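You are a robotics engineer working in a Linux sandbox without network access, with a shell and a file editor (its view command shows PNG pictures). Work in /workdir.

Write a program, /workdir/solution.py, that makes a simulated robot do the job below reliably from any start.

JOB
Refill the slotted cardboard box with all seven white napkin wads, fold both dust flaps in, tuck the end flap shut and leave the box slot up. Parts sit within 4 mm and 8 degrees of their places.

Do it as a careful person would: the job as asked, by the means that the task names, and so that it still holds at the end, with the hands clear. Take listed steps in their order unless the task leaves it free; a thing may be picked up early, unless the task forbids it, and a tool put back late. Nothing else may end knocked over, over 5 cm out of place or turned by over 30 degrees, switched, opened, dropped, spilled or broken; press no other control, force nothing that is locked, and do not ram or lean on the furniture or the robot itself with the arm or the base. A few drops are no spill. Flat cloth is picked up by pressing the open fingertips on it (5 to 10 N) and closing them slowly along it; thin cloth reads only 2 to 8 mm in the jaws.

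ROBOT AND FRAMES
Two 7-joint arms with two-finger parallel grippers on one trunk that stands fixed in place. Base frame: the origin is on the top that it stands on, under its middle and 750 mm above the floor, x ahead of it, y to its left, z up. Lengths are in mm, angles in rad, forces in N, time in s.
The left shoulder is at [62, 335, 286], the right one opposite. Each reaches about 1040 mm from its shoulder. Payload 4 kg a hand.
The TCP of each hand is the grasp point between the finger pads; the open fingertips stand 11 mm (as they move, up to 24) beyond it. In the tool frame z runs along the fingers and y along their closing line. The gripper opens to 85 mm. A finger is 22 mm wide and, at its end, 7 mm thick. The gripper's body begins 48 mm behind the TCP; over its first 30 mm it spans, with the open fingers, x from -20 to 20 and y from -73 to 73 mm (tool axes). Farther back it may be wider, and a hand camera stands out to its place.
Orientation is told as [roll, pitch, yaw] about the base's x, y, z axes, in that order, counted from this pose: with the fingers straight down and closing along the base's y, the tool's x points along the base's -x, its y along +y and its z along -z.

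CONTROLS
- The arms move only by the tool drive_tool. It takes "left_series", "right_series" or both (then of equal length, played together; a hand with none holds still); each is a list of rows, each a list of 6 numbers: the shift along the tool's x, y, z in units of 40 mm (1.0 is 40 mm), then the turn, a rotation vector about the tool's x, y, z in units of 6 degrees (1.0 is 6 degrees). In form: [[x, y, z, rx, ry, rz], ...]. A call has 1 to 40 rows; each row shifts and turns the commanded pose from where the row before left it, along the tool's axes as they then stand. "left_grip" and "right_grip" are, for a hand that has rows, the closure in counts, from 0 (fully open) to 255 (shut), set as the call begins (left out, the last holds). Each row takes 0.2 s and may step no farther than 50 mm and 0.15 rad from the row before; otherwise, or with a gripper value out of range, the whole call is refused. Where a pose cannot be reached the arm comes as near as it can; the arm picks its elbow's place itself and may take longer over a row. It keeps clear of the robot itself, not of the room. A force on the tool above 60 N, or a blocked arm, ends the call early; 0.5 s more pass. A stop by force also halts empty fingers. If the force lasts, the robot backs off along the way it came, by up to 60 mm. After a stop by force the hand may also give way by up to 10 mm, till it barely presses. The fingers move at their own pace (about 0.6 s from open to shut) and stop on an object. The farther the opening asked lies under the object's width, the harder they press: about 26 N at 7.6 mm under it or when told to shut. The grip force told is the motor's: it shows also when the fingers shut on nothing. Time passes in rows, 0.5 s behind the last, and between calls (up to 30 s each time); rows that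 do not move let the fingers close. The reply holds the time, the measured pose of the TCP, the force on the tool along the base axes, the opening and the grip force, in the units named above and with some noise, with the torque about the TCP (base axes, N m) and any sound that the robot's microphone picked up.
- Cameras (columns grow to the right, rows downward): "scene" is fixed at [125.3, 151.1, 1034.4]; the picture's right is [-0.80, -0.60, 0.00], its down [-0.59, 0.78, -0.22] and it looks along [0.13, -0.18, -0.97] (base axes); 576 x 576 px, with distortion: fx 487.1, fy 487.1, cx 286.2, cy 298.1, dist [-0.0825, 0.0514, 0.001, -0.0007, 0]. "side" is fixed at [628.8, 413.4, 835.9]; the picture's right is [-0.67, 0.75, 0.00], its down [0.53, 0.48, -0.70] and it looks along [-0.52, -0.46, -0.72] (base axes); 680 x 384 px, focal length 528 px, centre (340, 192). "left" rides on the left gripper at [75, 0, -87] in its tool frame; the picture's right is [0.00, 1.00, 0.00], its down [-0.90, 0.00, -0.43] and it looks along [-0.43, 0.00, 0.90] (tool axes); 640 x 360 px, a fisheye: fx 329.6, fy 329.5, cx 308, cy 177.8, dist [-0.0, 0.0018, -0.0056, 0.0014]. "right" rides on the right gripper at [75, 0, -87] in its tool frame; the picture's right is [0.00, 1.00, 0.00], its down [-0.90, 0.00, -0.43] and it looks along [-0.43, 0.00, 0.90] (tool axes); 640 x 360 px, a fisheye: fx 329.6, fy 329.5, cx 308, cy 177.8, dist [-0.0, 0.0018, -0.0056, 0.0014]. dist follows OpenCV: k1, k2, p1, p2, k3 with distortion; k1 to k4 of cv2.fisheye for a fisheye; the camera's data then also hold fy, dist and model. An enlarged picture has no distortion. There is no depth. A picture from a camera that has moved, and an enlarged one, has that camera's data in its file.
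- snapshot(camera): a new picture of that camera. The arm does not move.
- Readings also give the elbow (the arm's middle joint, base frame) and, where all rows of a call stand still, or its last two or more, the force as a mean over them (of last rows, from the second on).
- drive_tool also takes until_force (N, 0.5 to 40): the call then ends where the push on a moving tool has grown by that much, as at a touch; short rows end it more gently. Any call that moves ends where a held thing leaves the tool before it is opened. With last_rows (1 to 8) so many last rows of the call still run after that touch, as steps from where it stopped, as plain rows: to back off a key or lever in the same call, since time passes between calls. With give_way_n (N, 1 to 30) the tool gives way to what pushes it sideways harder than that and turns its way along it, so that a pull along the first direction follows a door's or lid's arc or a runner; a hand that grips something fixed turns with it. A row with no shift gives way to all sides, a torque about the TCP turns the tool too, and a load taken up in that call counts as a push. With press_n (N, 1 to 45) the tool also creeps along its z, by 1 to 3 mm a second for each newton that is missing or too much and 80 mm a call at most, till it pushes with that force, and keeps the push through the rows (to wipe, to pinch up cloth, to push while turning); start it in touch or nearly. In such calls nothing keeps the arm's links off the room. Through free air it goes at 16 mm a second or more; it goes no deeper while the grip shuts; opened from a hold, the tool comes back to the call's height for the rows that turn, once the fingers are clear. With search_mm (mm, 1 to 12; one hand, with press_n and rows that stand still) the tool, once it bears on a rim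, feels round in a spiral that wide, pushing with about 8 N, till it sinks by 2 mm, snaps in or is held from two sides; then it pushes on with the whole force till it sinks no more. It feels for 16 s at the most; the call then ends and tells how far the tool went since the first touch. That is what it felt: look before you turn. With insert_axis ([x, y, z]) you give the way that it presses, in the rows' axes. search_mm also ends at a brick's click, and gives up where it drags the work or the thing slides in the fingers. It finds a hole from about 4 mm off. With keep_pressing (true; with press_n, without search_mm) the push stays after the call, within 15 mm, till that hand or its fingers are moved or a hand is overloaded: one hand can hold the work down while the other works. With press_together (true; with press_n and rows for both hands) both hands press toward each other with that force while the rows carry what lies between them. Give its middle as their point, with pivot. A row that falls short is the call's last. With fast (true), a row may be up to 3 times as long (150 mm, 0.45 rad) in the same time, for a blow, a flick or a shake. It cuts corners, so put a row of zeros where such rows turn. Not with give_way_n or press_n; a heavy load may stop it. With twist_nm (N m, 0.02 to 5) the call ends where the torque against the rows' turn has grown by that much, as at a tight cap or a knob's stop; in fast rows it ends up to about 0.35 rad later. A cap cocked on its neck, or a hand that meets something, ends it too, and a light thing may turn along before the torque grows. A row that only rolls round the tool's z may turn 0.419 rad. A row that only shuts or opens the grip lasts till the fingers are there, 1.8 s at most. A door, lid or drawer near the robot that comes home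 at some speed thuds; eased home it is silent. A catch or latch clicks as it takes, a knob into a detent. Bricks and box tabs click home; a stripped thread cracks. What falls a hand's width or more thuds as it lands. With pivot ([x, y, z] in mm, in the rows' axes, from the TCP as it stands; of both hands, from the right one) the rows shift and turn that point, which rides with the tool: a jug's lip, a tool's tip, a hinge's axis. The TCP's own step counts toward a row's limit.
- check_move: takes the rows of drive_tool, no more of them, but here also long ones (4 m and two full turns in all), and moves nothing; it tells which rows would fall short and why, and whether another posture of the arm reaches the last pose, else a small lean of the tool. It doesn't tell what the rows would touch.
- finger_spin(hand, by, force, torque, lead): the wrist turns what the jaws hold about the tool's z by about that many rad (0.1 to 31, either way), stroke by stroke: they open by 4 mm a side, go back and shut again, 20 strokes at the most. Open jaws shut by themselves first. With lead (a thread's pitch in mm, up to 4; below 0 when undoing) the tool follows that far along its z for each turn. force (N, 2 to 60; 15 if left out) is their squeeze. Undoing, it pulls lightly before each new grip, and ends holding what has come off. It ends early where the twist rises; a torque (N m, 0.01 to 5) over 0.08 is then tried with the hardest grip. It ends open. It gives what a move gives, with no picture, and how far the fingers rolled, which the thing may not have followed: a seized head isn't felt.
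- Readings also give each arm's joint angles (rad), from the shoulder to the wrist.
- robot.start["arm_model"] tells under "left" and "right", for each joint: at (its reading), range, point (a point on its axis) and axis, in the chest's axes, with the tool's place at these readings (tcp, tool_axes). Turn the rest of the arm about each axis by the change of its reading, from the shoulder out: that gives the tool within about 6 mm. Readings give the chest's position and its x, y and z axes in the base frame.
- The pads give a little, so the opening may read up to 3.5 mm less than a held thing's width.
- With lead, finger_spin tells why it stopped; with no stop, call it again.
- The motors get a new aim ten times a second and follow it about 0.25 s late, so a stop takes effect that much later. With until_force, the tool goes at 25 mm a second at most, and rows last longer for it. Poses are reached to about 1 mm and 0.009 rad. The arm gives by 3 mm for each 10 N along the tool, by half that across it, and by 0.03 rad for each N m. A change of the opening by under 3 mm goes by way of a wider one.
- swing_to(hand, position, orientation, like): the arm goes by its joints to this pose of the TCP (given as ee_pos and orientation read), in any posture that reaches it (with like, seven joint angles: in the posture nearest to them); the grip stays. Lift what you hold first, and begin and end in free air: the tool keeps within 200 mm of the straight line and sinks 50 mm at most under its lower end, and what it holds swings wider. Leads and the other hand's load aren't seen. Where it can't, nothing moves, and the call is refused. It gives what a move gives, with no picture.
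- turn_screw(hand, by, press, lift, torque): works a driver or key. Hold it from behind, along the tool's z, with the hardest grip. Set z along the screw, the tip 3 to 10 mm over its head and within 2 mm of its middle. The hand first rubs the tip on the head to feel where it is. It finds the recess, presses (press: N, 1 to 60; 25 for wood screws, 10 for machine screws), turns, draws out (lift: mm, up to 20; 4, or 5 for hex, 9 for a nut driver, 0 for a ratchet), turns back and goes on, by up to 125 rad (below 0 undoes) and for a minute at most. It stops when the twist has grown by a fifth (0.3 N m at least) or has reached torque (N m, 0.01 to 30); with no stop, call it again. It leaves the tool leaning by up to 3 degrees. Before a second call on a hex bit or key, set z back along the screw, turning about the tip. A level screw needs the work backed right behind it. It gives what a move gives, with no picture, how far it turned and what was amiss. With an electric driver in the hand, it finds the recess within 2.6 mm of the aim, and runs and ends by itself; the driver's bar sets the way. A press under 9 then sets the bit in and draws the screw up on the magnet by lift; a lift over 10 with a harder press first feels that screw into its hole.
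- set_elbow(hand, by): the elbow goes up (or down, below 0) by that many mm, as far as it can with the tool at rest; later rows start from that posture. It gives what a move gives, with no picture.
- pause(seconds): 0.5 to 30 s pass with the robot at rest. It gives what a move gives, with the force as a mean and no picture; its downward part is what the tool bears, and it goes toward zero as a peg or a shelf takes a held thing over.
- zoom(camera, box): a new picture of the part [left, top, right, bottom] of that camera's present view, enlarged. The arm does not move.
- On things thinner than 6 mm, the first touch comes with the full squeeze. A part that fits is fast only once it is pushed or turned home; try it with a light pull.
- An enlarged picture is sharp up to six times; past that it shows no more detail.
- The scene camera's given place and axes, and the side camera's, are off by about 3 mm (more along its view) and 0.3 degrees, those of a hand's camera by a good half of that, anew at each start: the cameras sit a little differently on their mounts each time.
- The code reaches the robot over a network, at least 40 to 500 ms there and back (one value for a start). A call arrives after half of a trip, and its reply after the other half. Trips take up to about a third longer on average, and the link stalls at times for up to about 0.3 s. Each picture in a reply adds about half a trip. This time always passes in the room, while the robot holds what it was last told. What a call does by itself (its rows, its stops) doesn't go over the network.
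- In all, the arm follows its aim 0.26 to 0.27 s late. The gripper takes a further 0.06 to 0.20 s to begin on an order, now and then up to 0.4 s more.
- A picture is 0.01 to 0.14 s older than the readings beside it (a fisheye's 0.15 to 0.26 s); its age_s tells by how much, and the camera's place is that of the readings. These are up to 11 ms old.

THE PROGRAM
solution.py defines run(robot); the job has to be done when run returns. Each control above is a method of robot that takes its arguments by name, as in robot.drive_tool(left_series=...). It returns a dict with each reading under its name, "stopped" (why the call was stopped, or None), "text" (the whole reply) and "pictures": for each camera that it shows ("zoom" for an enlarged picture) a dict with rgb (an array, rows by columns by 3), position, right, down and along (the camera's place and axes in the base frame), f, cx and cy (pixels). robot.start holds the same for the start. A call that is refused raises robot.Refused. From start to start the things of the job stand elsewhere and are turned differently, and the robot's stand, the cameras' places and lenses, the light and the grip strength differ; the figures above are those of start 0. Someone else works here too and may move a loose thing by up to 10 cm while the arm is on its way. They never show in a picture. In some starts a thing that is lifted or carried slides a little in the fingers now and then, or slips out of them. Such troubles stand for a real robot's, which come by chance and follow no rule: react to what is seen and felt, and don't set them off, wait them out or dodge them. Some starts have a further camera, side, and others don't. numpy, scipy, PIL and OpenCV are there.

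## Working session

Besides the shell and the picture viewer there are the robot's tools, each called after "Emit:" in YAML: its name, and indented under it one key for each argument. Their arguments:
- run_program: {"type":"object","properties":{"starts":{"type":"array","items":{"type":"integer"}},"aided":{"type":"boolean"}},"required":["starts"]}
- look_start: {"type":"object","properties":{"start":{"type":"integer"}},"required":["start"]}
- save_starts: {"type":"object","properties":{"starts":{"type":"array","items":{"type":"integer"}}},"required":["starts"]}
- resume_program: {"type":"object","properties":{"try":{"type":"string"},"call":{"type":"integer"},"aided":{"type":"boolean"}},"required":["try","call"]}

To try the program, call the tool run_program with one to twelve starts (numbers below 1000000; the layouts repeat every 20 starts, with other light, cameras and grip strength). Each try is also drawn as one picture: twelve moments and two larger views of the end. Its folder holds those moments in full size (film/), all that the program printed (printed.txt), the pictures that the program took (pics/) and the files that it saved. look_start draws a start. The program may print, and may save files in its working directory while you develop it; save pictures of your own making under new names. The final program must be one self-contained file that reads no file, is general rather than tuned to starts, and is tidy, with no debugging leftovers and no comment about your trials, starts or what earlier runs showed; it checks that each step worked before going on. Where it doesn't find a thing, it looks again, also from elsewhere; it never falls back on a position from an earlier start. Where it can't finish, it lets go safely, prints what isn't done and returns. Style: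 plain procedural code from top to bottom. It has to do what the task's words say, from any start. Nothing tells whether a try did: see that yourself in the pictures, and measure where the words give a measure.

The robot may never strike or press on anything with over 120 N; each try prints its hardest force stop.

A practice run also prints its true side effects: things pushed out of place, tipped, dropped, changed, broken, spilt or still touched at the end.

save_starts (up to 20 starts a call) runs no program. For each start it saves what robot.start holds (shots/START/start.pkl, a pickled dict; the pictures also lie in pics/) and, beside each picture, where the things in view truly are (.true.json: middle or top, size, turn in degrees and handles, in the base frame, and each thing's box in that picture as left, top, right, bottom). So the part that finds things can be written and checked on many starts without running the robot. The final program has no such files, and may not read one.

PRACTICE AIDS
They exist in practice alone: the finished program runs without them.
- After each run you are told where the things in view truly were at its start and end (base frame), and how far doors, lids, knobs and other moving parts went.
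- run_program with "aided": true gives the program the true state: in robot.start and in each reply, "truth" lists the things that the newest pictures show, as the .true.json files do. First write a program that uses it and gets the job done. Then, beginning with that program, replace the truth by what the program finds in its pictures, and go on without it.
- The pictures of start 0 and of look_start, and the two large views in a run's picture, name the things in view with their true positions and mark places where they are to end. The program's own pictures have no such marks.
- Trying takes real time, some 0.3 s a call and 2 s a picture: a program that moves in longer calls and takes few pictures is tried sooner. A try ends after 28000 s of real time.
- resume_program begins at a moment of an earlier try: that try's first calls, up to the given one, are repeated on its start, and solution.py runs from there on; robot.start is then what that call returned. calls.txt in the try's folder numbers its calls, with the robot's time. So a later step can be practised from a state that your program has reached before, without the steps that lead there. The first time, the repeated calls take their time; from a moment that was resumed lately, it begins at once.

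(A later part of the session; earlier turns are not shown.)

```bash
cd /workdir && wc -l main.py && sed -n 1,420p main.py
```

```text
1048 main.py
"""Refill the slotted box with seven napkin wads, fold the dust flaps in and tuck the end flap shut.

The left hand pinches the box between its slot and its closed end and holds it mouth up. The right
hand takes the wads from their rack and lets them slide in, then works the flaps. Last, the left
hand sets the box down where it stood.

Poses are 4 x 4 matrices in mm. The box's frame lies in the middle of the end flap's hinge side,
with x out of the mouth and z toward the slot. A wad's frame lies in its middle, with x along its
long side toward the hand, y along its short side toward the hand and z across its thickness.
"""
from itertools import product

import cv2
import numpy as np
from scipy.optimize import least_squares
from scipy.spatial.transform import Rotation

X, Y, Z = np.eye(3)
NOW = {}    # the newest readings
BOX = {}    # what is known of the box: its home, its pose in the left hand, the marks on its top
TABLE = {}  # what is known of the table: its edge, the rack, the slot emptied last, poses tried in vain
MOUNT = {}  # how far a hand's camera sits off its given place, in the tool's axes


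class Trouble(Exception):
    """A step that could not be done."""


# ---------------------------------------------------------------- geometry

def unit(vector):
    return np.array(vector, float) / np.linalg.norm(vector)


def span(low, high, step):
    return np.arange(low, high + step / 2, step)


def shift(x, y, z):
    pose = np.eye(4)
    pose[:3, 3] = x, y, z
    return pose


def turn(axis, degrees):
    pose = np.eye(4)
    pose[:3, :3] = Rotation.from_rotvec(np.multiply(axis, degrees), degrees=True).as_matrix()
    return pose


def frame(position, z, x):
    """The pose with this z axis and, as nearly as can be, this x axis."""
    z, y = unit(z), unit(np.cross(z, x))
    pose = shift(*position)
    pose[:3, :3] = np.column_stack([np.cross(y, z), y, z])
    return pose


def apply(pose, points):
    return np.asarray(points, float) @ pose[:3, :3].T + pose[:3, 3]


def inverse(pose):
    return np.linalg.inv(pose)


def near(one, other, mm, degrees):
    change = inverse(one) @ other
    angle = np.degrees(Rotation.from_matrix(change[:3, :3]).magnitude())
    return np.linalg.norm(change[:3, 3]) < mm and angle < degrees


def outline(*sides):
    """Points along each side (from, to, the way in which it gets brighter), with that way."""
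    steps = (np.arange(12)[:, None] + 0.5) / 12
    return np.array([np.hstack([np.add(start, steps * np.subtract(end, start)), np.tile(way, (12, 1))])
                     for start, end, way in sides])


def rings(radius, *middles):
    """The same for level circles that get brighter inward."""
    ways = np.array([turn(Z, angle)[:3, 0] for angle in span(15, 345, 30)])
    return np.array([np.hstack([middle - radius * ways, ways]) for middle in middles])


# ---------------------------------------------------------------- the things and the hands

WAD_COUNT = 7
BOX_LENGTH, BOX_WIDTH, BOX_HEIGHT = 178, 128, 82
SLOT_START, SLOT_END, SLOT_HALF = -40.5, -129.5, 17.3
FLAP_LENGTH = 77.5
WAD_TOP = 114       # height of a wad's upper edge in the rack
RACK_PITCH = 42
FLOWERS_END = -40   # where the print of a wad that lies in the box ends

BOX_OUTLINE = outline(((-45, -18.5, 82), (-125, -18.5, 82), Y), ((-45, 16, 82), (-125, 16, 82), -Y),
                      ((SLOT_END, -13, 82), (SLOT_END, 13, 82), X), ((SLOT_START, -13, 82), (SLOT_START, 13, 82), -X),
                      ((1, -50, 82), (1, 0, 82), X), ((1, 0, 82), (1, 50, 82), X))
WAD_EDGE = outline(((-70, 53, -4), (0, 53, -4), Z), ((0, 53, -4), (70, 53, -4), Z),
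                   ((-70, 53, 4), (0, 53, 4), -Z), ((0, 53, 4), (70, 53, 4), -Z),
                   ((74, 53, -2), (74, 53, 2), -X), ((-74, 53, -2), (-74, 53, 2), X))
FLOWERS = np.array([(x, y, 4) for x in span(-58.5, 58.5, 13) for y in span(-37.5, 37.5, 12.5)
                    if abs(x) > 58 or abs(y) > 37])
LEADING_FLOWERS = rings(4.5, *FLOWERS[:15])

RIGHT_BASE = 62, -335
FINGERS_DOWN = frame((0, 0, 0), -Z, -X)
BOX_GRIP = frame((-154, 0, 90), -Z, -Y)                                 # the left hand in the box's frame
BOX_ON_THE_WAY = shift(330, 280, 30) @ turn(Z, -127) @ shift(154, 0, 0)
BOX_HELD = shift(330, 290, 85) @ turn(Z, -127) @ turn(Y, -50) @ shift(154, 0, -89)
WAD_SHOWN = shift(9, 0, 96)                                             # a wad over the top, in the box's frame
WAD_GRIP = shift(58, 42, 0) @ turn(Z, -35) @ frame((0, 0, 0), -Y, -X)   # the right hand in a wad's frame
WAD_PINCHES = [(58, 42, 35), (60, 42, 18), (62, 40, 60), (62, 40, 90), (62, 0, 90)]    # x, y and degrees
READY = shift(330, -220, 300) @ turn(X, -35) @ frame((0, 0, 0), -Z, -Y)
MIDWAY = 290, -120, 380                                                 # between the rack and the held box
WAD_LOOKOUTS = [shift(x, y, 320) @ turn(X, -lean) @ frame((0, 0, 0), -Z, -Y) for x, y, lean in
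                [(330, -250, 35), (180, -160, 35), (230, -60, 5), (400, -60, 5), (490, -150, 35), (330, 20, 35),
                 (310, -130, 35)]]

READY_JOINTS = np.array([0.27, 0.33, -0.72, 1.76, -2.62, -1.69, 0.46])  # reaches the rack and the box's mouth
RAISED_JOINTS = np.array([0, 0.1, 0, 1.6, 0, 1, 0])
JOINT_LIMITS = (-2.5, -0.5, -1.5, 0.2, -2, 0.3, -9), (2.5, 1.5, 1.5, 2.4, 2, 1.95, 9)

# The right hand as blocks (middle, half size): finger pads, links, knuckles, wrist, camera.
HAND_BLOCKS = np.array([(0, 0, 6, 11, 26, 18), (0, 0, -26, 16, 45, 14), (0, 0, -68, 20, 68, 28),
                        (0, 0, -215, 47, 47, 120), (70, 0, -95, 30, 30, 25)])

# The fingertip's way while tucking: angle of the end flap, angle of its tab, mm out along the tab, mm pressed down.
TUCKING = [(44, 45, 10, 0), (43, 20, 10, 0), (41, 0, 10, 0), (34, -10, 10, 2), (26, -20, 10, 4.5),
           (18, -20, 10, 6.5), (11, -20, 9.5, 6.5), (7.5, -20, 8.5, 6.5)]


# ---------------------------------------------------------------- moving

def tool(hand):
    pose = shift(*NOW[hand + '_ee_pos']) @ FINGERS_DOWN
    pose[:3, :3] = Rotation.from_euler('xyz', NOW[hand + '_orientation']).as_matrix() @ pose[:3, :3]
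    return pose


def opening(hand):
    return NOW[hand + '_finger_gap']


def move(robot, hand, poses, gap=None, step=40, swivel=0.13, rest=1, **options):
    """Go through the poses in straight lines; tell whether the hand got there unhindered."""
    rows, here = [], tool(hand)
    for pose in poses:
        change = inverse(here) @ pose
        spin = Rotation.from_matrix(change[:3, :3]).as_rotvec()
        count = int(max(np.linalg.norm(change[:3, 3]) / step, np.linalg.norm(spin) / swivel)) + 1
        for k in range(count):
            way = Rotation.from_rotvec(-spin * k / count).apply(change[:3, 3])
            rows.append([*(way / count / 40).tolist(), *(np.degrees(spin) / count / 6).tolist()])
        here = pose
    rows += [[0.0] * 6] * rest
    if gap is not None:
        options[hand + '_grip'] = round(255 * (1 - gap / 85))
    for first in range(0, len(rows), 40):
        NOW.update(robot.drive_tool(**{hand + '_series': rows[first:first + 40]}, **options))
        if NOW['stopped']:
            return False
    return near(tool(hand), here, 12, 5)


def must_move(robot, hand, poses, **options):
    """The same, but go on where the move only ended because a flap sprang from between the open fingers."""
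    for _ in range(3):
        if move(robot, hand, poses, **options):
            return
        if 'left the tool' not in str(NOW['stopped']) or NOW[hand + '_grasp_force'] > 5:
            break
        poses = poses[np.argmin([np.linalg.norm((pose - tool(hand))[:3, 3]) for pose in poses]):]
    raise Trouble(f'the {hand} arm did not get where it was sent')


def set_fingers(robot, hand, gap):
    move(robot, hand, [], gap=gap, rest=4)
    return opening(hand)


def pose_at(robot, joints):
    """Where the right tool is at these joint angles."""
    arm = robot.start['arm_model']['right']
    pose = shift(*robot.start['chest position'])
    for angle, at, point, axis in zip(joints, arm['at'], np.array(arm['point']), arm['axis']):
        pose = pose @ shift(*point) @ turn(unit(axis), np.degrees(angle - at)) @ shift(*-point)
    return pose @ frame(arm['tcp'], arm['tool_axes'][2], arm['tool_axes'][0])


def follow(robot, joints):
    """Lead the right tool along the way that it takes when the joints turn evenly to these angles."""
    way = [pose_at(robot, stop) for stop in np.linspace(NOW['right_joint angles'], joints, 30)]
    off = shift(*(tool('right') - way[0])[:3, 3])
    move(robot, 'right', [off @ pose for pose in way[1:]], step=45, swivel=0.14)


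def swing(robot, joints):
    """Swing the right arm to a posture, in steps so short that it takes no detour."""
    now = np.array(NOW['right_joint angles'])
    for stop in np.linspace(now, joints, int(np.abs(joints - now).max() / 1.1) + 2)[1:]:
        pose = pose_at(robot, stop)
        angles = Rotation.from_matrix(pose[:3, :3] @ FINGERS_DOWN[:3, :3]).as_euler('xyz')
        try:
            NOW.update(robot.swing_to(hand='right', position=pose[:3, 3].tolist(), orientation=angles.tolist(),
                                      like=stop.tolist()))
        except robot.Refused:
            follow(robot, stop)


def take_posture(robot, joints):
    """The same, but a wrist that has far to turn, or has to bend the other way, does so high above the table."""
    for _ in range(3):
        wrist = np.array(NOW['right_joint angles'][4:])
        if np.abs(wrist - joints[4:]).max() > 1.8 or wrist[1] * joints[5] < 0:
            swing(robot, np.append(RAISED_JOINTS[:4], wrist))
            follow(robot, np.append(RAISED_JOINTS[:4], joints[4:]))
        if np.abs(joints - NOW['right_joint angles'])[4:].max() <= 1.8:
            swing(robot, joints)
        if np.abs(joints - NOW['right_joint angles']).max() < 0.6:
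            return
    raise Trouble('the right arm could not take up its posture')


def posture_for(robot, poses):
    """The joint angles, elbow high, with which the right tool ends a way through the poses; None if it cannot."""
    def misfit(joints, pose, like):
        change = inverse(pose) @ pose_at(robot, joints)
        return np.hstack([change[:3, 3], 300 * Rotation.from_matrix(change[:3, :3]).as_rotvec(), joints - like])

    joints = RAISED_JOINTS
    for pose in poses:
        fit = least_squares(misfit, joints, bounds=JOINT_LIMITS, args=(pose, joints), max_nfev=30)
        joints = np.append(fit.x[:6], (fit.x[6] + np.pi) % (2 * np.pi) - np.pi)
        if np.abs(fit.fun[:6]).max() > 1 or abs(joints[6]) > 2.8:
            return None
    return joints


# ---------------------------------------------------------------- seeing

def look(robot, camera):
    picture = robot.snapshot(camera=camera)['pictures'][camera]
    if camera in MOUNT:
        return {**picture, 'position': picture['position'] + tool(camera)[:3, :3] @ MOUNT[camera]}
    return picture


def look_around(robot, hand):
    return [look(robot, camera) for camera in ('scene', 'side', hand) if camera in robot.start['pictures']]


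def pixels(picture, points):
    offset = np.asarray(points, float) - picture['position']
    x, y, z = offset @ picture['right'], offset @ picture['down'], offset @ picture['along']
    if picture.get('model') == 'fisheye':
        radius = np.hypot(x, y) + 1e-9
        angle = np.arctan2(radius, z)
        gain = angle * np.polyval([*picture['dist'][::-1], 1], angle ** 2) / radius
        u, v = x * gain, y * gain
    else:
        k1, k2, p1, p2, k3 = picture.get('dist', [0] * 5)
        x, y = x / np.maximum(z, 1), y / np.maximum(z, 1)
        square = x * x + y * y
        gain = np.polyval([k3, k2, k1, 1], square)
        u = x * gain + 2 * p1 * x * y + p2 * (square + 2 * x * x)
        v = y * gain + 2 * p2 * x * y + p1 * (square + 2 * y * y)
    return np.stack([picture['cx'] + picture['f'] * u, picture['cy'] + picture.get('fy', picture['f']) * v], -1)


def brightness(picture, channel, blur=0.6):
    return cv2.GaussianBlur(np.log(picture['rgb'][..., channel].astype('f4') + 25), (0, 0), blur)


def orange(picture, blur):
    return brightness(picture, 0, blur) - brightness(picture, 2, blur)


def sample(picture, image, points):
    """The image's values at a grid of points in space; nan where they lie outside of it."""
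    places = np.clip(pixels(picture, points), -9, 9999).astype('f4')
    return cv2.remap(image, places[..., 0], places[..., 1], cv2.INTER_LINEAR, borderValue=(np.nan,) * 4)


def grid(xs, ys, z):
    return np.stack(np.meshgrid(xs, ys, [z], indexing='ij'), -1)[:, :, 0]


def fit_outline(picture, image, sides, pose, axis, reach):
    """Slide the pose across one of its axes, and turn it about that, till the sides lie on edges.

    The reach limits the two slides and the turn. Gives the pose found and the contrast along each side.
    """
    middle = sides[..., :3].mean((0, 1))
    across = np.delete(np.eye(3), axis.argmax(), 0)
    cube = np.stack(np.meshgrid(*[[-1, 0, 1]] * 3), -1).reshape(-1, 3)
    trials = np.stack(np.meshgrid(*[span(-limit, limit, 4) for limit in reach]), -1).reshape(-1, 3)
    for spacing in (4, 2, 1, 0.5, 0.25):
        offsets = max(1.25 * spacing, 1.5) * np.array([[-1], [-0.4], [0.4], [1]])
        probes = (sides[..., None, :3] + offsets * sides[..., None, 3:] - middle).reshape(-1, 3)
        turns = Rotation.from_rotvec(trials[:, 2:] * axis, degrees=True).as_matrix()
        points = probes @ turns.transpose(0, 2, 1) + (middle + trials[:, :2] @ across)[:, None]
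        seen = sample(picture, image, apply(pose, points)).reshape(len(trials), len(sides), -1, 4)
        contrast = np.nan_to_num(seen[..., 2:].mean(-1) - seen[..., :2].mean(-1))
        ranking = np.argsort(-np.tanh(contrast).mean((1, 2)))
        best = trials[ranking[0]]
        trials = np.unique((trials[ranking[:25], None] + cube * spacing / 2).reshape(-1, 3), axis=0)
    found = pose @ shift(*middle + best[:2] @ across) @ turn(axis, best[2]) @ shift(*-middle)
    return found, np.median(contrast[ranking[0]], axis=1)


def spot_box(picture):
    """The best match (score, pose) for a dark top with a light slot and a white flap at one end."""
    x, y = np.moveaxis(grid(span(-189, 21, 3), span(-75, 75, 3), 0), -1, 0)[:2]
    model = np.full(x.shape, 0.3, 'f4')
    model[(x < 0) & (x > -BOX_LENGTH) & (abs(y) < BOX_WIDTH / 2)] = 0
    model[(x < SLOT_START) & (x > SLOT_END) & (abs(y) < SLOT_HALF)] = 0.7
    model[(x > 0) & (abs(y) < 55)] = 1
    image, points = brightness(picture, 0), grid(span(-330, 330, 3), span(-330, 330, 3), BOX_HEIGHT)
    best = (0, None)
    for heading in span(-150, -40, 5):
        area = shift(260, 60, 0) @ turn(Z, heading)
        view = sample(picture, image, apply(area, points))
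        in_view = cv2.matchTemplate(np.isfinite(view).astype('f4'), np.ones_like(model), cv2.TM_CCORR) / model.size
        score = cv2.matchTemplate(np.nan_to_num(view - image.mean()), model, cv2.TM_CCOEFF_NORMED) * (in_view > 0.85)
        i, j = np.unravel_index(score.argmax(), score.shape)
        if score[i, j] > best[0]:
            best = (score[i, j], area @ shift(points[i, j, 0] - x[0, 0], points[i, j, 1] - y[0, 0], 0))
    return best


def measure_box(picture, guess):
    """The pose of the box on the table, seen from close above; None if it is not near the guess."""
    box, contrast = fit_outline(picture, brightness(picture, 0), BOX_OUTLINE, guess, Z, (20, 20, 8))
    return box if min(contrast[:2]) > 0.08 and np.sort(contrast[:4])[1:].mean() > 0.25 else None


def top_view(picture, box):
    points = grid(span(-BOX_LENGTH - 20, 20, 0.5), span(-BOX_WIDTH / 2 - 20, BOX_WIDTH / 2 + 20, 0.5), BOX_HEIGHT)
    return points, sample(picture, brightness(picture, 1) - brightness(picture, 1, 5), apply(box, points))


def learn_marks(picture, box):
    """Patches of the print on the box's top that the left camera sees past the fingers."""
    points, view = top_view(picture, box)
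    x, y = points[..., 0], points[..., 1]
    free = (x < -6) & (x > 6 - BOX_LENGTH) & (y > -BOX_WIDTH / 2 - 1)
    free &= (y < -SLOT_HALF - 5) | (x < SLOT_END - 8) & (y < BOX_WIDTH / 2 - 6)
    free = free.astype('u1') & cv2.erode(np.isfinite(view).astype('u1'), np.ones((31, 31)))
    corners = cv2.goodFeaturesToTrack(np.nan_to_num(view), 60, 0.01, 10, mask=free, blockSize=11)
    return [(i, j, view[i - 12:i + 13, j - 12:j + 13]) for j, i in corners[:, 0].astype(int)]


def match_marks(picture, box, marks, reach):
    """For the marks that are seen: where they belong on the box's top, and where on it they seem to be."""
    points, view = top_view(picture, box)
    view = np.nan_to_num(view)
    known, found = [], []
    for i, j, patch in marks:
        window = view[i - 12 - reach:i + 13 + reach, j - 12 - reach:j + 13 + reach]
        score = cv2.matchTemplate(window, patch, cv2.TM_CCOEFF_NORMED)
        score = cv2.resize(score, None, fx=5, fy=5, interpolation=cv2.INTER_LANCZOS4)
        if score.max() > 0.8:
            offset = (np.array(np.unravel_index(score.argmax(), score.shape)) - 2) / 5 - reach
            known.append(points[i, j])
            found.append(points[i, j] + np.append(offset / 2, 0))
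    return np.reshape(known, (-1, 3)), np.reshape(found, (-1, 3))


def track_box(picture, box, marks):
    """The pose of the held box that brings its marks to where they are seen; None if they are not."""
    for reach in (26, 6):
        known, found = match_marks(picture, box, marks, reach)
        if len(known) < 8:
            return None
        seen = pixels(picture, apply(box, found))

        def slid(by):
            return box @ BOX_GRIP @ shift(*by[:3]) @ turn(by[3:], 1) @ inverse(BOX_GRIP)

        def misfit(by):
            return np.append(pixels(picture, apply(slid(by), known)) - seen, 0.05 * by)

        box = slid(least_squares(misfit, np.zeros(6), loss='soft_l1', f_scale=0.5).x)
    return box


def parallax(picture, hand, points):
    """How far level points lie from where they are seen, per mm that the camera is off along the tool's axes."""
    rays = points - picture['position']
    return hand[:2, :3] - (rays[:, :2] / rays[:, 2:])[..., None] * hand[2, :3]


def table_edge(picture):
    """How far ahead the dark table ends."""
    strip = grid(span(380, 620, 1), span(-450, 100, 5), 0)
    shade = np.nan_to_num(sample(picture, brightness(picture, 2), strip))
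    return strip[2 + np.clip(shade[4:] - shade[:-4], 0, 0.3).sum(1).argmax(), 0, 0]


def white_bars(picture):
    """Score and pose for all that looks like the upper edge of a standing wad."""
    image, points = brightness(picture, 2), grid(span(-330, 330, 2), span(-330, 330, 2), WAD_TOP)
    white, bars = np.percentile(image, 97), []
    for heading in span(45, 135, 3):
        area = shift(300, -180, 0) @ turn(Z, heading)
        middle = cv2.blur(np.nan_to_num(sample(picture, image, apply(area, points))), (3, 1))
        darker, lighter = np.sort([np.roll(middle, 4, 1), np.roll(middle, -4, 1)], axis=0)
        ridge = 2 * np.clip(middle - lighter, -0.1, 0.15) + 0.5 * np.clip(middle - darker, 0, 0.6)
        score = cv2.blur(ridge * np.clip(1 + 1.5 * (middle - white), 0, 1) * (darker > 1), (1, 73))
        peaks = (score > 0.43) & (score == cv2.dilate(score, np.ones((41, 9))))
        bars += [(s, area @ shift(*p) @ turn(X, 90) @ shift(0, -53, 0)) for s, p in zip(score[peaks], points[peaks])]
    return bars


def spot_standing_wads(pictures):
    """The poses of the wads that stand in the rack; the farthest first."""
    wads = []
    for _, wad in sorted((bar for picture in pictures for bar in white_bars(picture)), key=lambda bar: -bar[0]):
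        x, y = wad[:2, 3]
```

```bash
cd /workdir && sed -n 420,760p main.py
```

```text
        x, y = wad[:2, 3]
        on_table = 20 < x < TABLE['edge'] + 30 and -430 < y < 0 and np.hypot(x - RIGHT_BASE[0], y - RIGHT_BASE[1]) > 90
        if on_table and not any(same_wad(wad, other) for other in wads):
            wads.append(wad)
    return sorted(wads, key=lambda wad: -wad[0, 3])


def same_wad(one, other):
    along, _, across = abs(apply(inverse(other), one[:3, 3]))
    return along < 140 and across < 25


def edge_of(standing, fallen):
    """Whether what looks like a standing wad's upper edge belongs to this fallen one."""
    return np.all(abs(apply(inverse(fallen) @ standing, 53 * Y)) < (90, 70, 10))


def measure_wad(picture, guess):
    """The pose of a standing wad, seen from close above; None if there is none near the guess."""
    wad, contrast = fit_outline(picture, brightness(picture, 2), WAD_EDGE, guess, Y, (44, 16, 12))
    return wad if min(contrast[:4]) > 0.05 and contrast[:4].mean() > 0.15 and contrast[4] > 0.05 else None


def spot_flowers(picture):
    """The line of sight (from, through) to each orange spot on white."""
    points, blue = grid(span(40, 640, 1), span(-560, 300, 1), 50), brightness(picture, 2)
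    tint, shade = (np.nan_to_num(sample(picture, image, points)) for image in (orange(picture, 0.7), blue))
    around = cv2.GaussianBlur(tint, (0, 0), 6)
    peaks = cv2.GaussianBlur(tint, (0, 0), 2.2) - around
    white = cv2.GaussianBlur(shade, (0, 0), 4) > np.percentile(blue, 99) - 0.75
    white &= around < cv2.erode(around, np.ones((21, 21))) + 0.2
    spots = points[white & (peaks > 0.025) & (peaks == cv2.dilate(peaks, np.ones((5, 5))))]
    return np.reshape([(picture['position'], spot) for spot in spots], (-1, 2, 3))


def row_of(spots, first, second):
    """The evenly spaced spots that follow on from these two."""
    row = [first, second]
    while len(row) < 10:
        misses = np.linalg.norm(spots - 2 * row[-1] + row[-2], axis=1)
        if misses.min() > 3:
            break
        row.append(spots[misses.argmin()])
    return row


def flower_corners(sights):
    """A rough pose for each wad's corner from which a long and a short row of flowers are seen to run."""
    camera, spots, wads = frame(sights[0, 0], -Z, X), sights[:, 1], []
    for corner in spots:
        neighbours = spots[np.linalg.norm(spots - corner, axis=1).argsort()[1:4]]
        _, short, long = sorted((row_of(spots, corner, other) for other in neighbours), key=len)
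        if 3 < len(short) <= 7 < len(long):
            known = np.vstack([FLOWERS[FLOWERS[:, 1] < -37][:len(long)], FLOWERS[:len(short)]]) * [1, 1, 0]
            seen = apply(inverse(camera), long + short)
            _, spin, place = cv2.solvePnP(known, seen[:, :2] / seen[:, 2:], np.eye(3), None, flags=cv2.SOLVEPNP_IPPE)
            wads.append(camera @ shift(*place[:, 0] + 4 * unit(place[:, 0])) @ turn(np.degrees(spin[:, 0]), 1))
    return [wad for wad in wads if np.isfinite(wad).all()]


def flower_misses(wad, sights):
    """How far from the nearest flower each line of sight meets the wad's face."""
    start, through = apply(inverse(wad), sights).transpose(1, 0, 2)
    hits = start + (through - start) * (4 * np.sign(start[:, 2:]) - start[:, 2:]) / (through - start)[:, 2:]
    return (hits - FLOWERS[np.linalg.norm(hits[:, None] - FLOWERS, axis=2).argmin(1)])[:, :2]


def fit_flowers(guess, sights):
    """The pose near the guess whose flowers lie on the most lines of sight."""
    def moved(by):
        return guess @ shift(*by[:3]) @ turn(by[3:], 1)

    close = sights[np.linalg.norm(flower_misses(guess, sights), axis=1) < 25]
    if len(close) < 16:
        return guess
    return moved(least_squares(lambda by: flower_misses(moved(by), close).ravel(), np.zeros(6), loss='cauchy',
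                               max_nfev=30).x)


def spot_fallen_wads(pictures):
    """The poses of the wads that do not stand upright, from their flowers; the highest first."""
    views = [sights for sights in map(spot_flowers, pictures) if len(sights) > 10]
    fits = [fit_flowers(guess, np.vstack(views)) for sights in views for guess in flower_corners(sights)]
    counts = [[sum(np.linalg.norm(flower_misses(wad, sights), axis=1) < 2) for sights in views] for wad in fits]
    wads = []
    for wad, count in sorted(zip(fits, counts), key=lambda fit: -sum(fit[1])):
        if max(count) > 15 and all(np.linalg.norm((wad - other)[:3, 3]) > 25 for other in wads):
            wads.append(wad)
    fallen = [wad for wad in wads if abs(wad[2, 1]) < 0.97 or abs(wad[2, 3] + 53 - WAD_TOP) > 15]
    return sorted(fallen, key=lambda wad: -wad[2, 3])


def measure_held_wad(picture, guess):
    """The pose of the wad that is held over the box's top, from the flowers round a corner; None if unseen."""
    wad, contrast = fit_outline(picture, orange(picture, 1), LEADING_FLOWERS, guess, Z, (44, 44, 24))
    return wad if sum(contrast > 0.08) >= 5 and sum(contrast[7:] > 0.08) >= 2 else None


def count_wads(picture, box):
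    """How many wads lie in the box, from where the top one's flowers are seen to end through the slot.

    Only a wad that has slid home gives a whole number. None if no flowers are seen.
    """
    slot = grid(span(SLOT_END + 20, SLOT_START - 2, 0.25), span(-19, 7, 0.5), BOX_HEIGHT)
    flowers = slot[sample(picture, orange(picture, 1.5) - orange(picture, 8), apply(box, slot)) > 0.13]
    if len(flowers) < 30:
        return None
    x, _, z = apply(inverse(box), picture['position'])
    top = z - (z - BOX_HEIGHT) * (FLOWERS_END - x) / (np.percentile(flowers[:, 0], 99) - x)
    return (top - 1.5) / 8.45


def end_flap_angle(picture, box):
    """How far the end flap stands open, from where its white tip gives way to the darker table."""
    angles, tip = span(20, 85, 1), grid([0], span(-45, 45, 5), FLAP_LENGTH)[0]
    tips = [apply(box @ shift(0, 0, 2) @ turn(Y, angle), tip) for angle in angles]
    shade = np.median(sample(picture, brightness(picture, 1), tips), axis=1)
    return angles[2 + np.argmax(shade[:-4] - shade[4:])]


def seam_width(picture, box):
    """How much white card shows between the dark top and the dark end flap."""
    strip = grid(span(-8, 25, 0.5), span(-20, 45, 2), BOX_HEIGHT)
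    shade = np.median(sample(picture, brightness(picture, 1), apply(box, strip)), axis=1)
    return 0.5 * np.sum(shade > np.percentile(shade, 10) + 0.7)


# ---------------------------------------------------------------- holding the box

def calibrate_camera(robot, box):
    """Learn where the left camera really sits, by seeing the print on the box from three places."""
    first, hand = look(robot, 'left'), tool('left')
    marks = learn_marks(first, box)
    slopes, shifts = [0.3 * np.eye(3)], [np.zeros(3)]
    for view in (shift(130, 20, 115) @ BOX_GRIP, shift(-100, 134, 115) @ turn(Z, 90) @ BOX_GRIP):
        must_move(robot, 'left', [box @ view], rest=3)
        picture = look(robot, 'left')
        known, found = (apply(box, points) for points in match_marks(picture, box, marks, 26))
        slopes.append((parallax(first, hand, known) - parallax(picture, tool('left'), found)).reshape(-1, 3))
        shifts.append((found - known)[:, :2].ravel())
    slopes, shifts = np.vstack(slopes), np.concatenate(shifts)
    MOUNT['left'] = least_squares(lambda off: slopes @ off - shifts, np.zeros(3), loss='cauchy', f_scale=0.5).x
    must_move(robot, 'left', [hand], rest=0)


def find_box(robot):
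    """Leave the left hand just above its grip on the box and give the box's pose."""
    lookouts = [shift(400, 150, 300) @ turn(Y, 25), shift(400, 20, 300) @ turn(Y, 25), shift(450, 280, 300)]
    pictures = look_around(robot, 'left')
    for lookout in lookouts * 2:
        score, box = max((spot_box(picture) for picture in pictures), key=lambda found: found[0])
        above = False
        for _ in range(5 if score > 0.5 else 0):
            height = 45 if above else 115
            must_move(robot, 'left', [box @ shift(0, 0 if above else 20, height) @ BOX_GRIP], gap=70, rest=3)
            guess, box = box, measure_box(look(robot, 'left'), box)
            if box is None:
                break
            if 'left' not in MOUNT:
                calibrate_camera(robot, box)
            if above and near(box, guess, 3, 1.5):
                return box
            above = True
        must_move(robot, 'left', [shift(0, 0, max(0, 200 - tool('left')[2, 3])) @ tool('left'), lookout @ FINGERS_DOWN])
        pictures = look_around(robot, 'left')
    raise Trouble('the box was not found')


def grip_box(robot):
    """Pinch the box between its slot and its closed end."""
    for _ in range(4):
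        box = find_box(robot)
        grip = box @ BOX_GRIP
        if move(robot, 'left', [shift(0, 0, 30) @ grip, grip], step=5, until_force=6):
            if 42 < set_fingers(robot, 'left', 0) < 53:
                hand = tool('left')
                box = frame(hand[:3, 3] * [1, 1, 0], Z, -hand[:3, 1]) @ shift(BOX_LENGTH - opening('left') / 2, 0, 0)
                BOX.setdefault('home', box)
                BOX['marks'] = learn_marks(look(robot, 'left'), box)
                BOX['in hand'] = inverse(hand) @ box
                return box
        set_fingers(robot, 'left', 70)
        must_move(robot, 'left', [shift(0, 0, 110) @ grip], step=20)
    raise Trouble('the box could not be gripped')


def held_box(robot):
    """Look how the box sits in the left hand and give its pose; None if it is no longer seen there."""
    if 'in hand' not in BOX or opening('left') < 38:
        return None
    box = track_box(look(robot, 'left'), tool('left') @ BOX['in hand'], BOX['marks'])
    if box is not None:
        BOX['in hand'] = inverse(tool('left')) @ box
    return box


def carry_box(robot, boxes, step=20, **options):
    return move(robot, 'left', [box @ inverse(BOX['in hand']) for box in boxes], step=step, swivel=0.08, rest=2, **options)


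def release_box(robot):
    """Set the box down where it stood, if the left hand still has it, and take the hand up."""
    if 'in hand' not in BOX:
        return
    home = BOX['home']
    if opening('left') > 38:
        way = [BOX_ON_THE_WAY, home @ shift(-45, 60, 30), home @ shift(0, 0, 25)]
        if carry_box(robot, way if (tool('left') @ BOX['in hand'])[2, 0] > 0.2 else way[1:]):
            held_box(robot)
    if opening('left') > 38:
        box = tool('left') @ BOX['in hand']
        place = home if near(box, home, 60, 20) else frame(box[:3, 3] * [1, 1, 0], Z, box[:3, 0])
        carry_box(robot, [place @ shift(0, 0, 12), place @ shift(0, 0, -1)], step=3, until_force=8)
        set_fingers(robot, 'left', 66)
    del BOX['in hand']
    hand = tool('left')
    must_move(robot, 'left', [hand @ shift(0, 0, -50), frame((*hand[:2, 3], 230), -Z, hand[:3, 0])], step=20, rest=2)


def hold_box_up(robot):
    """See to it that the left hand holds the box mouth up, gripping it anew if need be; give its pose."""
    for _ in range(8):
        box = held_box(robot)
        if box is None:
            release_box(robot)
            box = grip_box(robot)
        if near(box, BOX_HELD, 12, 4):
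            return box
        if box[2, 3] < 20:
            carry_box(robot, [box @ shift(-15, 15, 8), box @ shift(-45, 60, 30), BOX_ON_THE_WAY, BOX_HELD])
        else:
            carry_box(robot, [BOX_HELD] if box[2, 0] > 0.2 else [BOX_ON_THE_WAY, BOX_HELD])
    raise Trouble('the box could not be held up')


def put_box_back(robot):
    """Leave the box slot up where it stood."""
    for _ in range(3):
        release_box(robot)
        must_move(robot, 'left', [BOX['home'] @ shift(0, 20, 115) @ BOX_GRIP], gap=70, rest=2)
        box = measure_box(look(robot, 'left'), BOX['home'])
        if box is not None and near(box, BOX['home'], 15, 8):
            return
        box = grip_box(robot)
        carry_box(robot, [shift(0, 0, 30) @ box])
    raise Trouble('the box was not seen lying where it stood')


# ---------------------------------------------------------------- taking a wad

def survey(robot, attempt):
    """Look at the rack and the table from all sides; give the wads that stand and those that have fallen."""
    pictures, elsewhere = [], [(0, 0, 0), (30, 30, -40), (-20, -40, -40)][attempt % 3]
    for lookout in WAD_LOOKOUTS:
        move(robot, 'right', [shift(*elsewhere) @ lookout], gap=0, rest=2)
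        pictures.append(look(robot, 'right'))
    TABLE['edge'] = table_edge(max(pictures, key=lambda picture: picture['position'][0]))
    fallen = spot_fallen_wads(pictures)
    return [wad for wad in spot_standing_wads(pictures) if not any(edge_of(wad, other) for other in fallen)], fallen


def find_wad(robot, wads):
    """Leave the right hand above the next standing wad and give its pose, or None. Keeps the list up to date."""
    for _ in range(10):
        if not wads:
            break
        guess = wads[0]
        hover = guess @ shift(10, 75, 0) @ WAD_GRIP
        way = [hover] if near(hover, tool('right'), 100, 30) else [shift(0, 0, 40) @ hover, hover]
        wad = measure_wad(look(robot, 'right'), guess) if move(robot, 'right', way, gap=24, rest=2) else None
        if wad is None:
            del wads[0]
            continue
        wads[:] = [wad @ inverse(guess) @ other for other in wads]
        if near(wad, guess, 12, 3) and abs(apply(inverse(guess), wad[:3, 3])[2]) < 5:
            if len(wads) > 1 or 'rack' not in TABLE:
                TABLE['rack'] = wads[-1] @ shift(0, 53 - WAD_TOP, 3 * RACK_PITCH) @ turn(X, -90)
            TABLE['slot'] = wads.pop(0)
            return wad
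    return None


def holds_wad():
    return 4 < opening('right') < 12


def untried(hand):
    return not any(near(hand, pose, 20, 20) for pose in TABLE['tried in vain'])


def pinch(robot, wad, hand, gap):
    """Close the right hand at this pose and draw the wad up; if none comes, leave things be and back off."""
    across = wad[:3, 2] if abs(wad[2, 2]) < 0.8 else np.zeros(3)
    out, before = shift(*70 * unit(Z - across[2] * across)) @ hand, hand @ shift(0, 0, -52)
    up = shift(0, 0, max(60, 230 - out[2, 3]))
    if move(robot, 'right', [before], gap=gap, step=20, rest=0):
        move(robot, 'right', [hand], step=5, until_force=5)
    if near(tool('right'), hand, 8, 5) and set_fingers(robot, 'right', 0) > 4:
        if move(robot, 'right', [out, up @ out], step=15) and holds_wad():
            return True
        if opening('right') > 4:
            TABLE['tried in vain'].append(hand)
            way = [out, hand] if tool('right')[2, 3] > out[2, 3] else [hand]
            move(robot, 'right', way, step=5, until_force=3)
    else:
        TABLE['tried in vain'].append(hand)
    set_fingers(robot, 'right', gap)
    must_move(robot, 'right', [tool('right') @ shift(0, 0, -40), up @ out @ shift(0, 0, -52)], step=20)
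    return False


def obstacles(wad, wads):
    """Points on the table, the rack, the held box and the other wads, with those that this one may rest on."""
    things = [(np.eye(4), grid(span(TABLE['edge'] - 600, TABLE['edge'], 15), span(-750, 450, 15), 0))]
    others = [other for other in wads if other is not wad]
    if 'rack' in TABLE:
        things += [(TABLE['rack'], grid(span(-80, 80, 20), span(-150, 150, 20), 8))]
        things += [(TABLE['rack'], grid((-47, 47), span(-140, 140, 10), z)) for z in (26, 41, 56)]
        if wad[2, 3] > WAD_TOP - 5:
            others += [TABLE['rack'] @ shift(0, k * RACK_PITCH, WAD_TOP - 53) @ turn(X, 90) for k in range(-3, 4)]
    if 'in hand' in BOX:
        box = tool('left') @ BOX['in hand']
        things += [(box, grid(span(-180, 90, 30), span(-105, 105, 30), z)) for z in (-30, 30, 90)]
    things += [(other, grid(span(-74, 74, 18.5), span(-53, 53, 21.2), z)) for other in others for z in (-4, 4)]
    return np.vstack([apply(pose, points).reshape(-1, 3) for pose, points in things])


def clearance(hand, points):
    """How far the right hand at this pose stays from the points."""
    offsets = apply(inverse(hand), points)[:, None] - HAND_BLOCKS[:, :3]
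    return (abs(offsets) - HAND_BLOCKS[:, 3:]).max(2).min()


def ways_to_pinch(wad, points):
    """Poses of the right hand at a fallen wad, each with the grip that it will give; the freest first."""
    ways, sides = [], [np.eye(4), turn(X, 180), turn(Y, 180), turn(Z, 180)]
    for side, (x, y, angle), back, lean in product(sides, WAD_PINCHES, (0, 12), (0, 18, -18, 35, -35)):
        grip = shift(x, y, 0) @ turn(Z, -angle) @ frame((0, back, 0), -Y, -X)
        hand = wad @ side @ grip @ shift(0, 0, 5) @ turn(X, lean) @ shift(0, 0, -5)
        if hand[2, 2] < 0.1 and untried(hand):
            room = min(clearance(hand @ shift(0, 0, -distance), points) for distance in (0, 25, 52))
```

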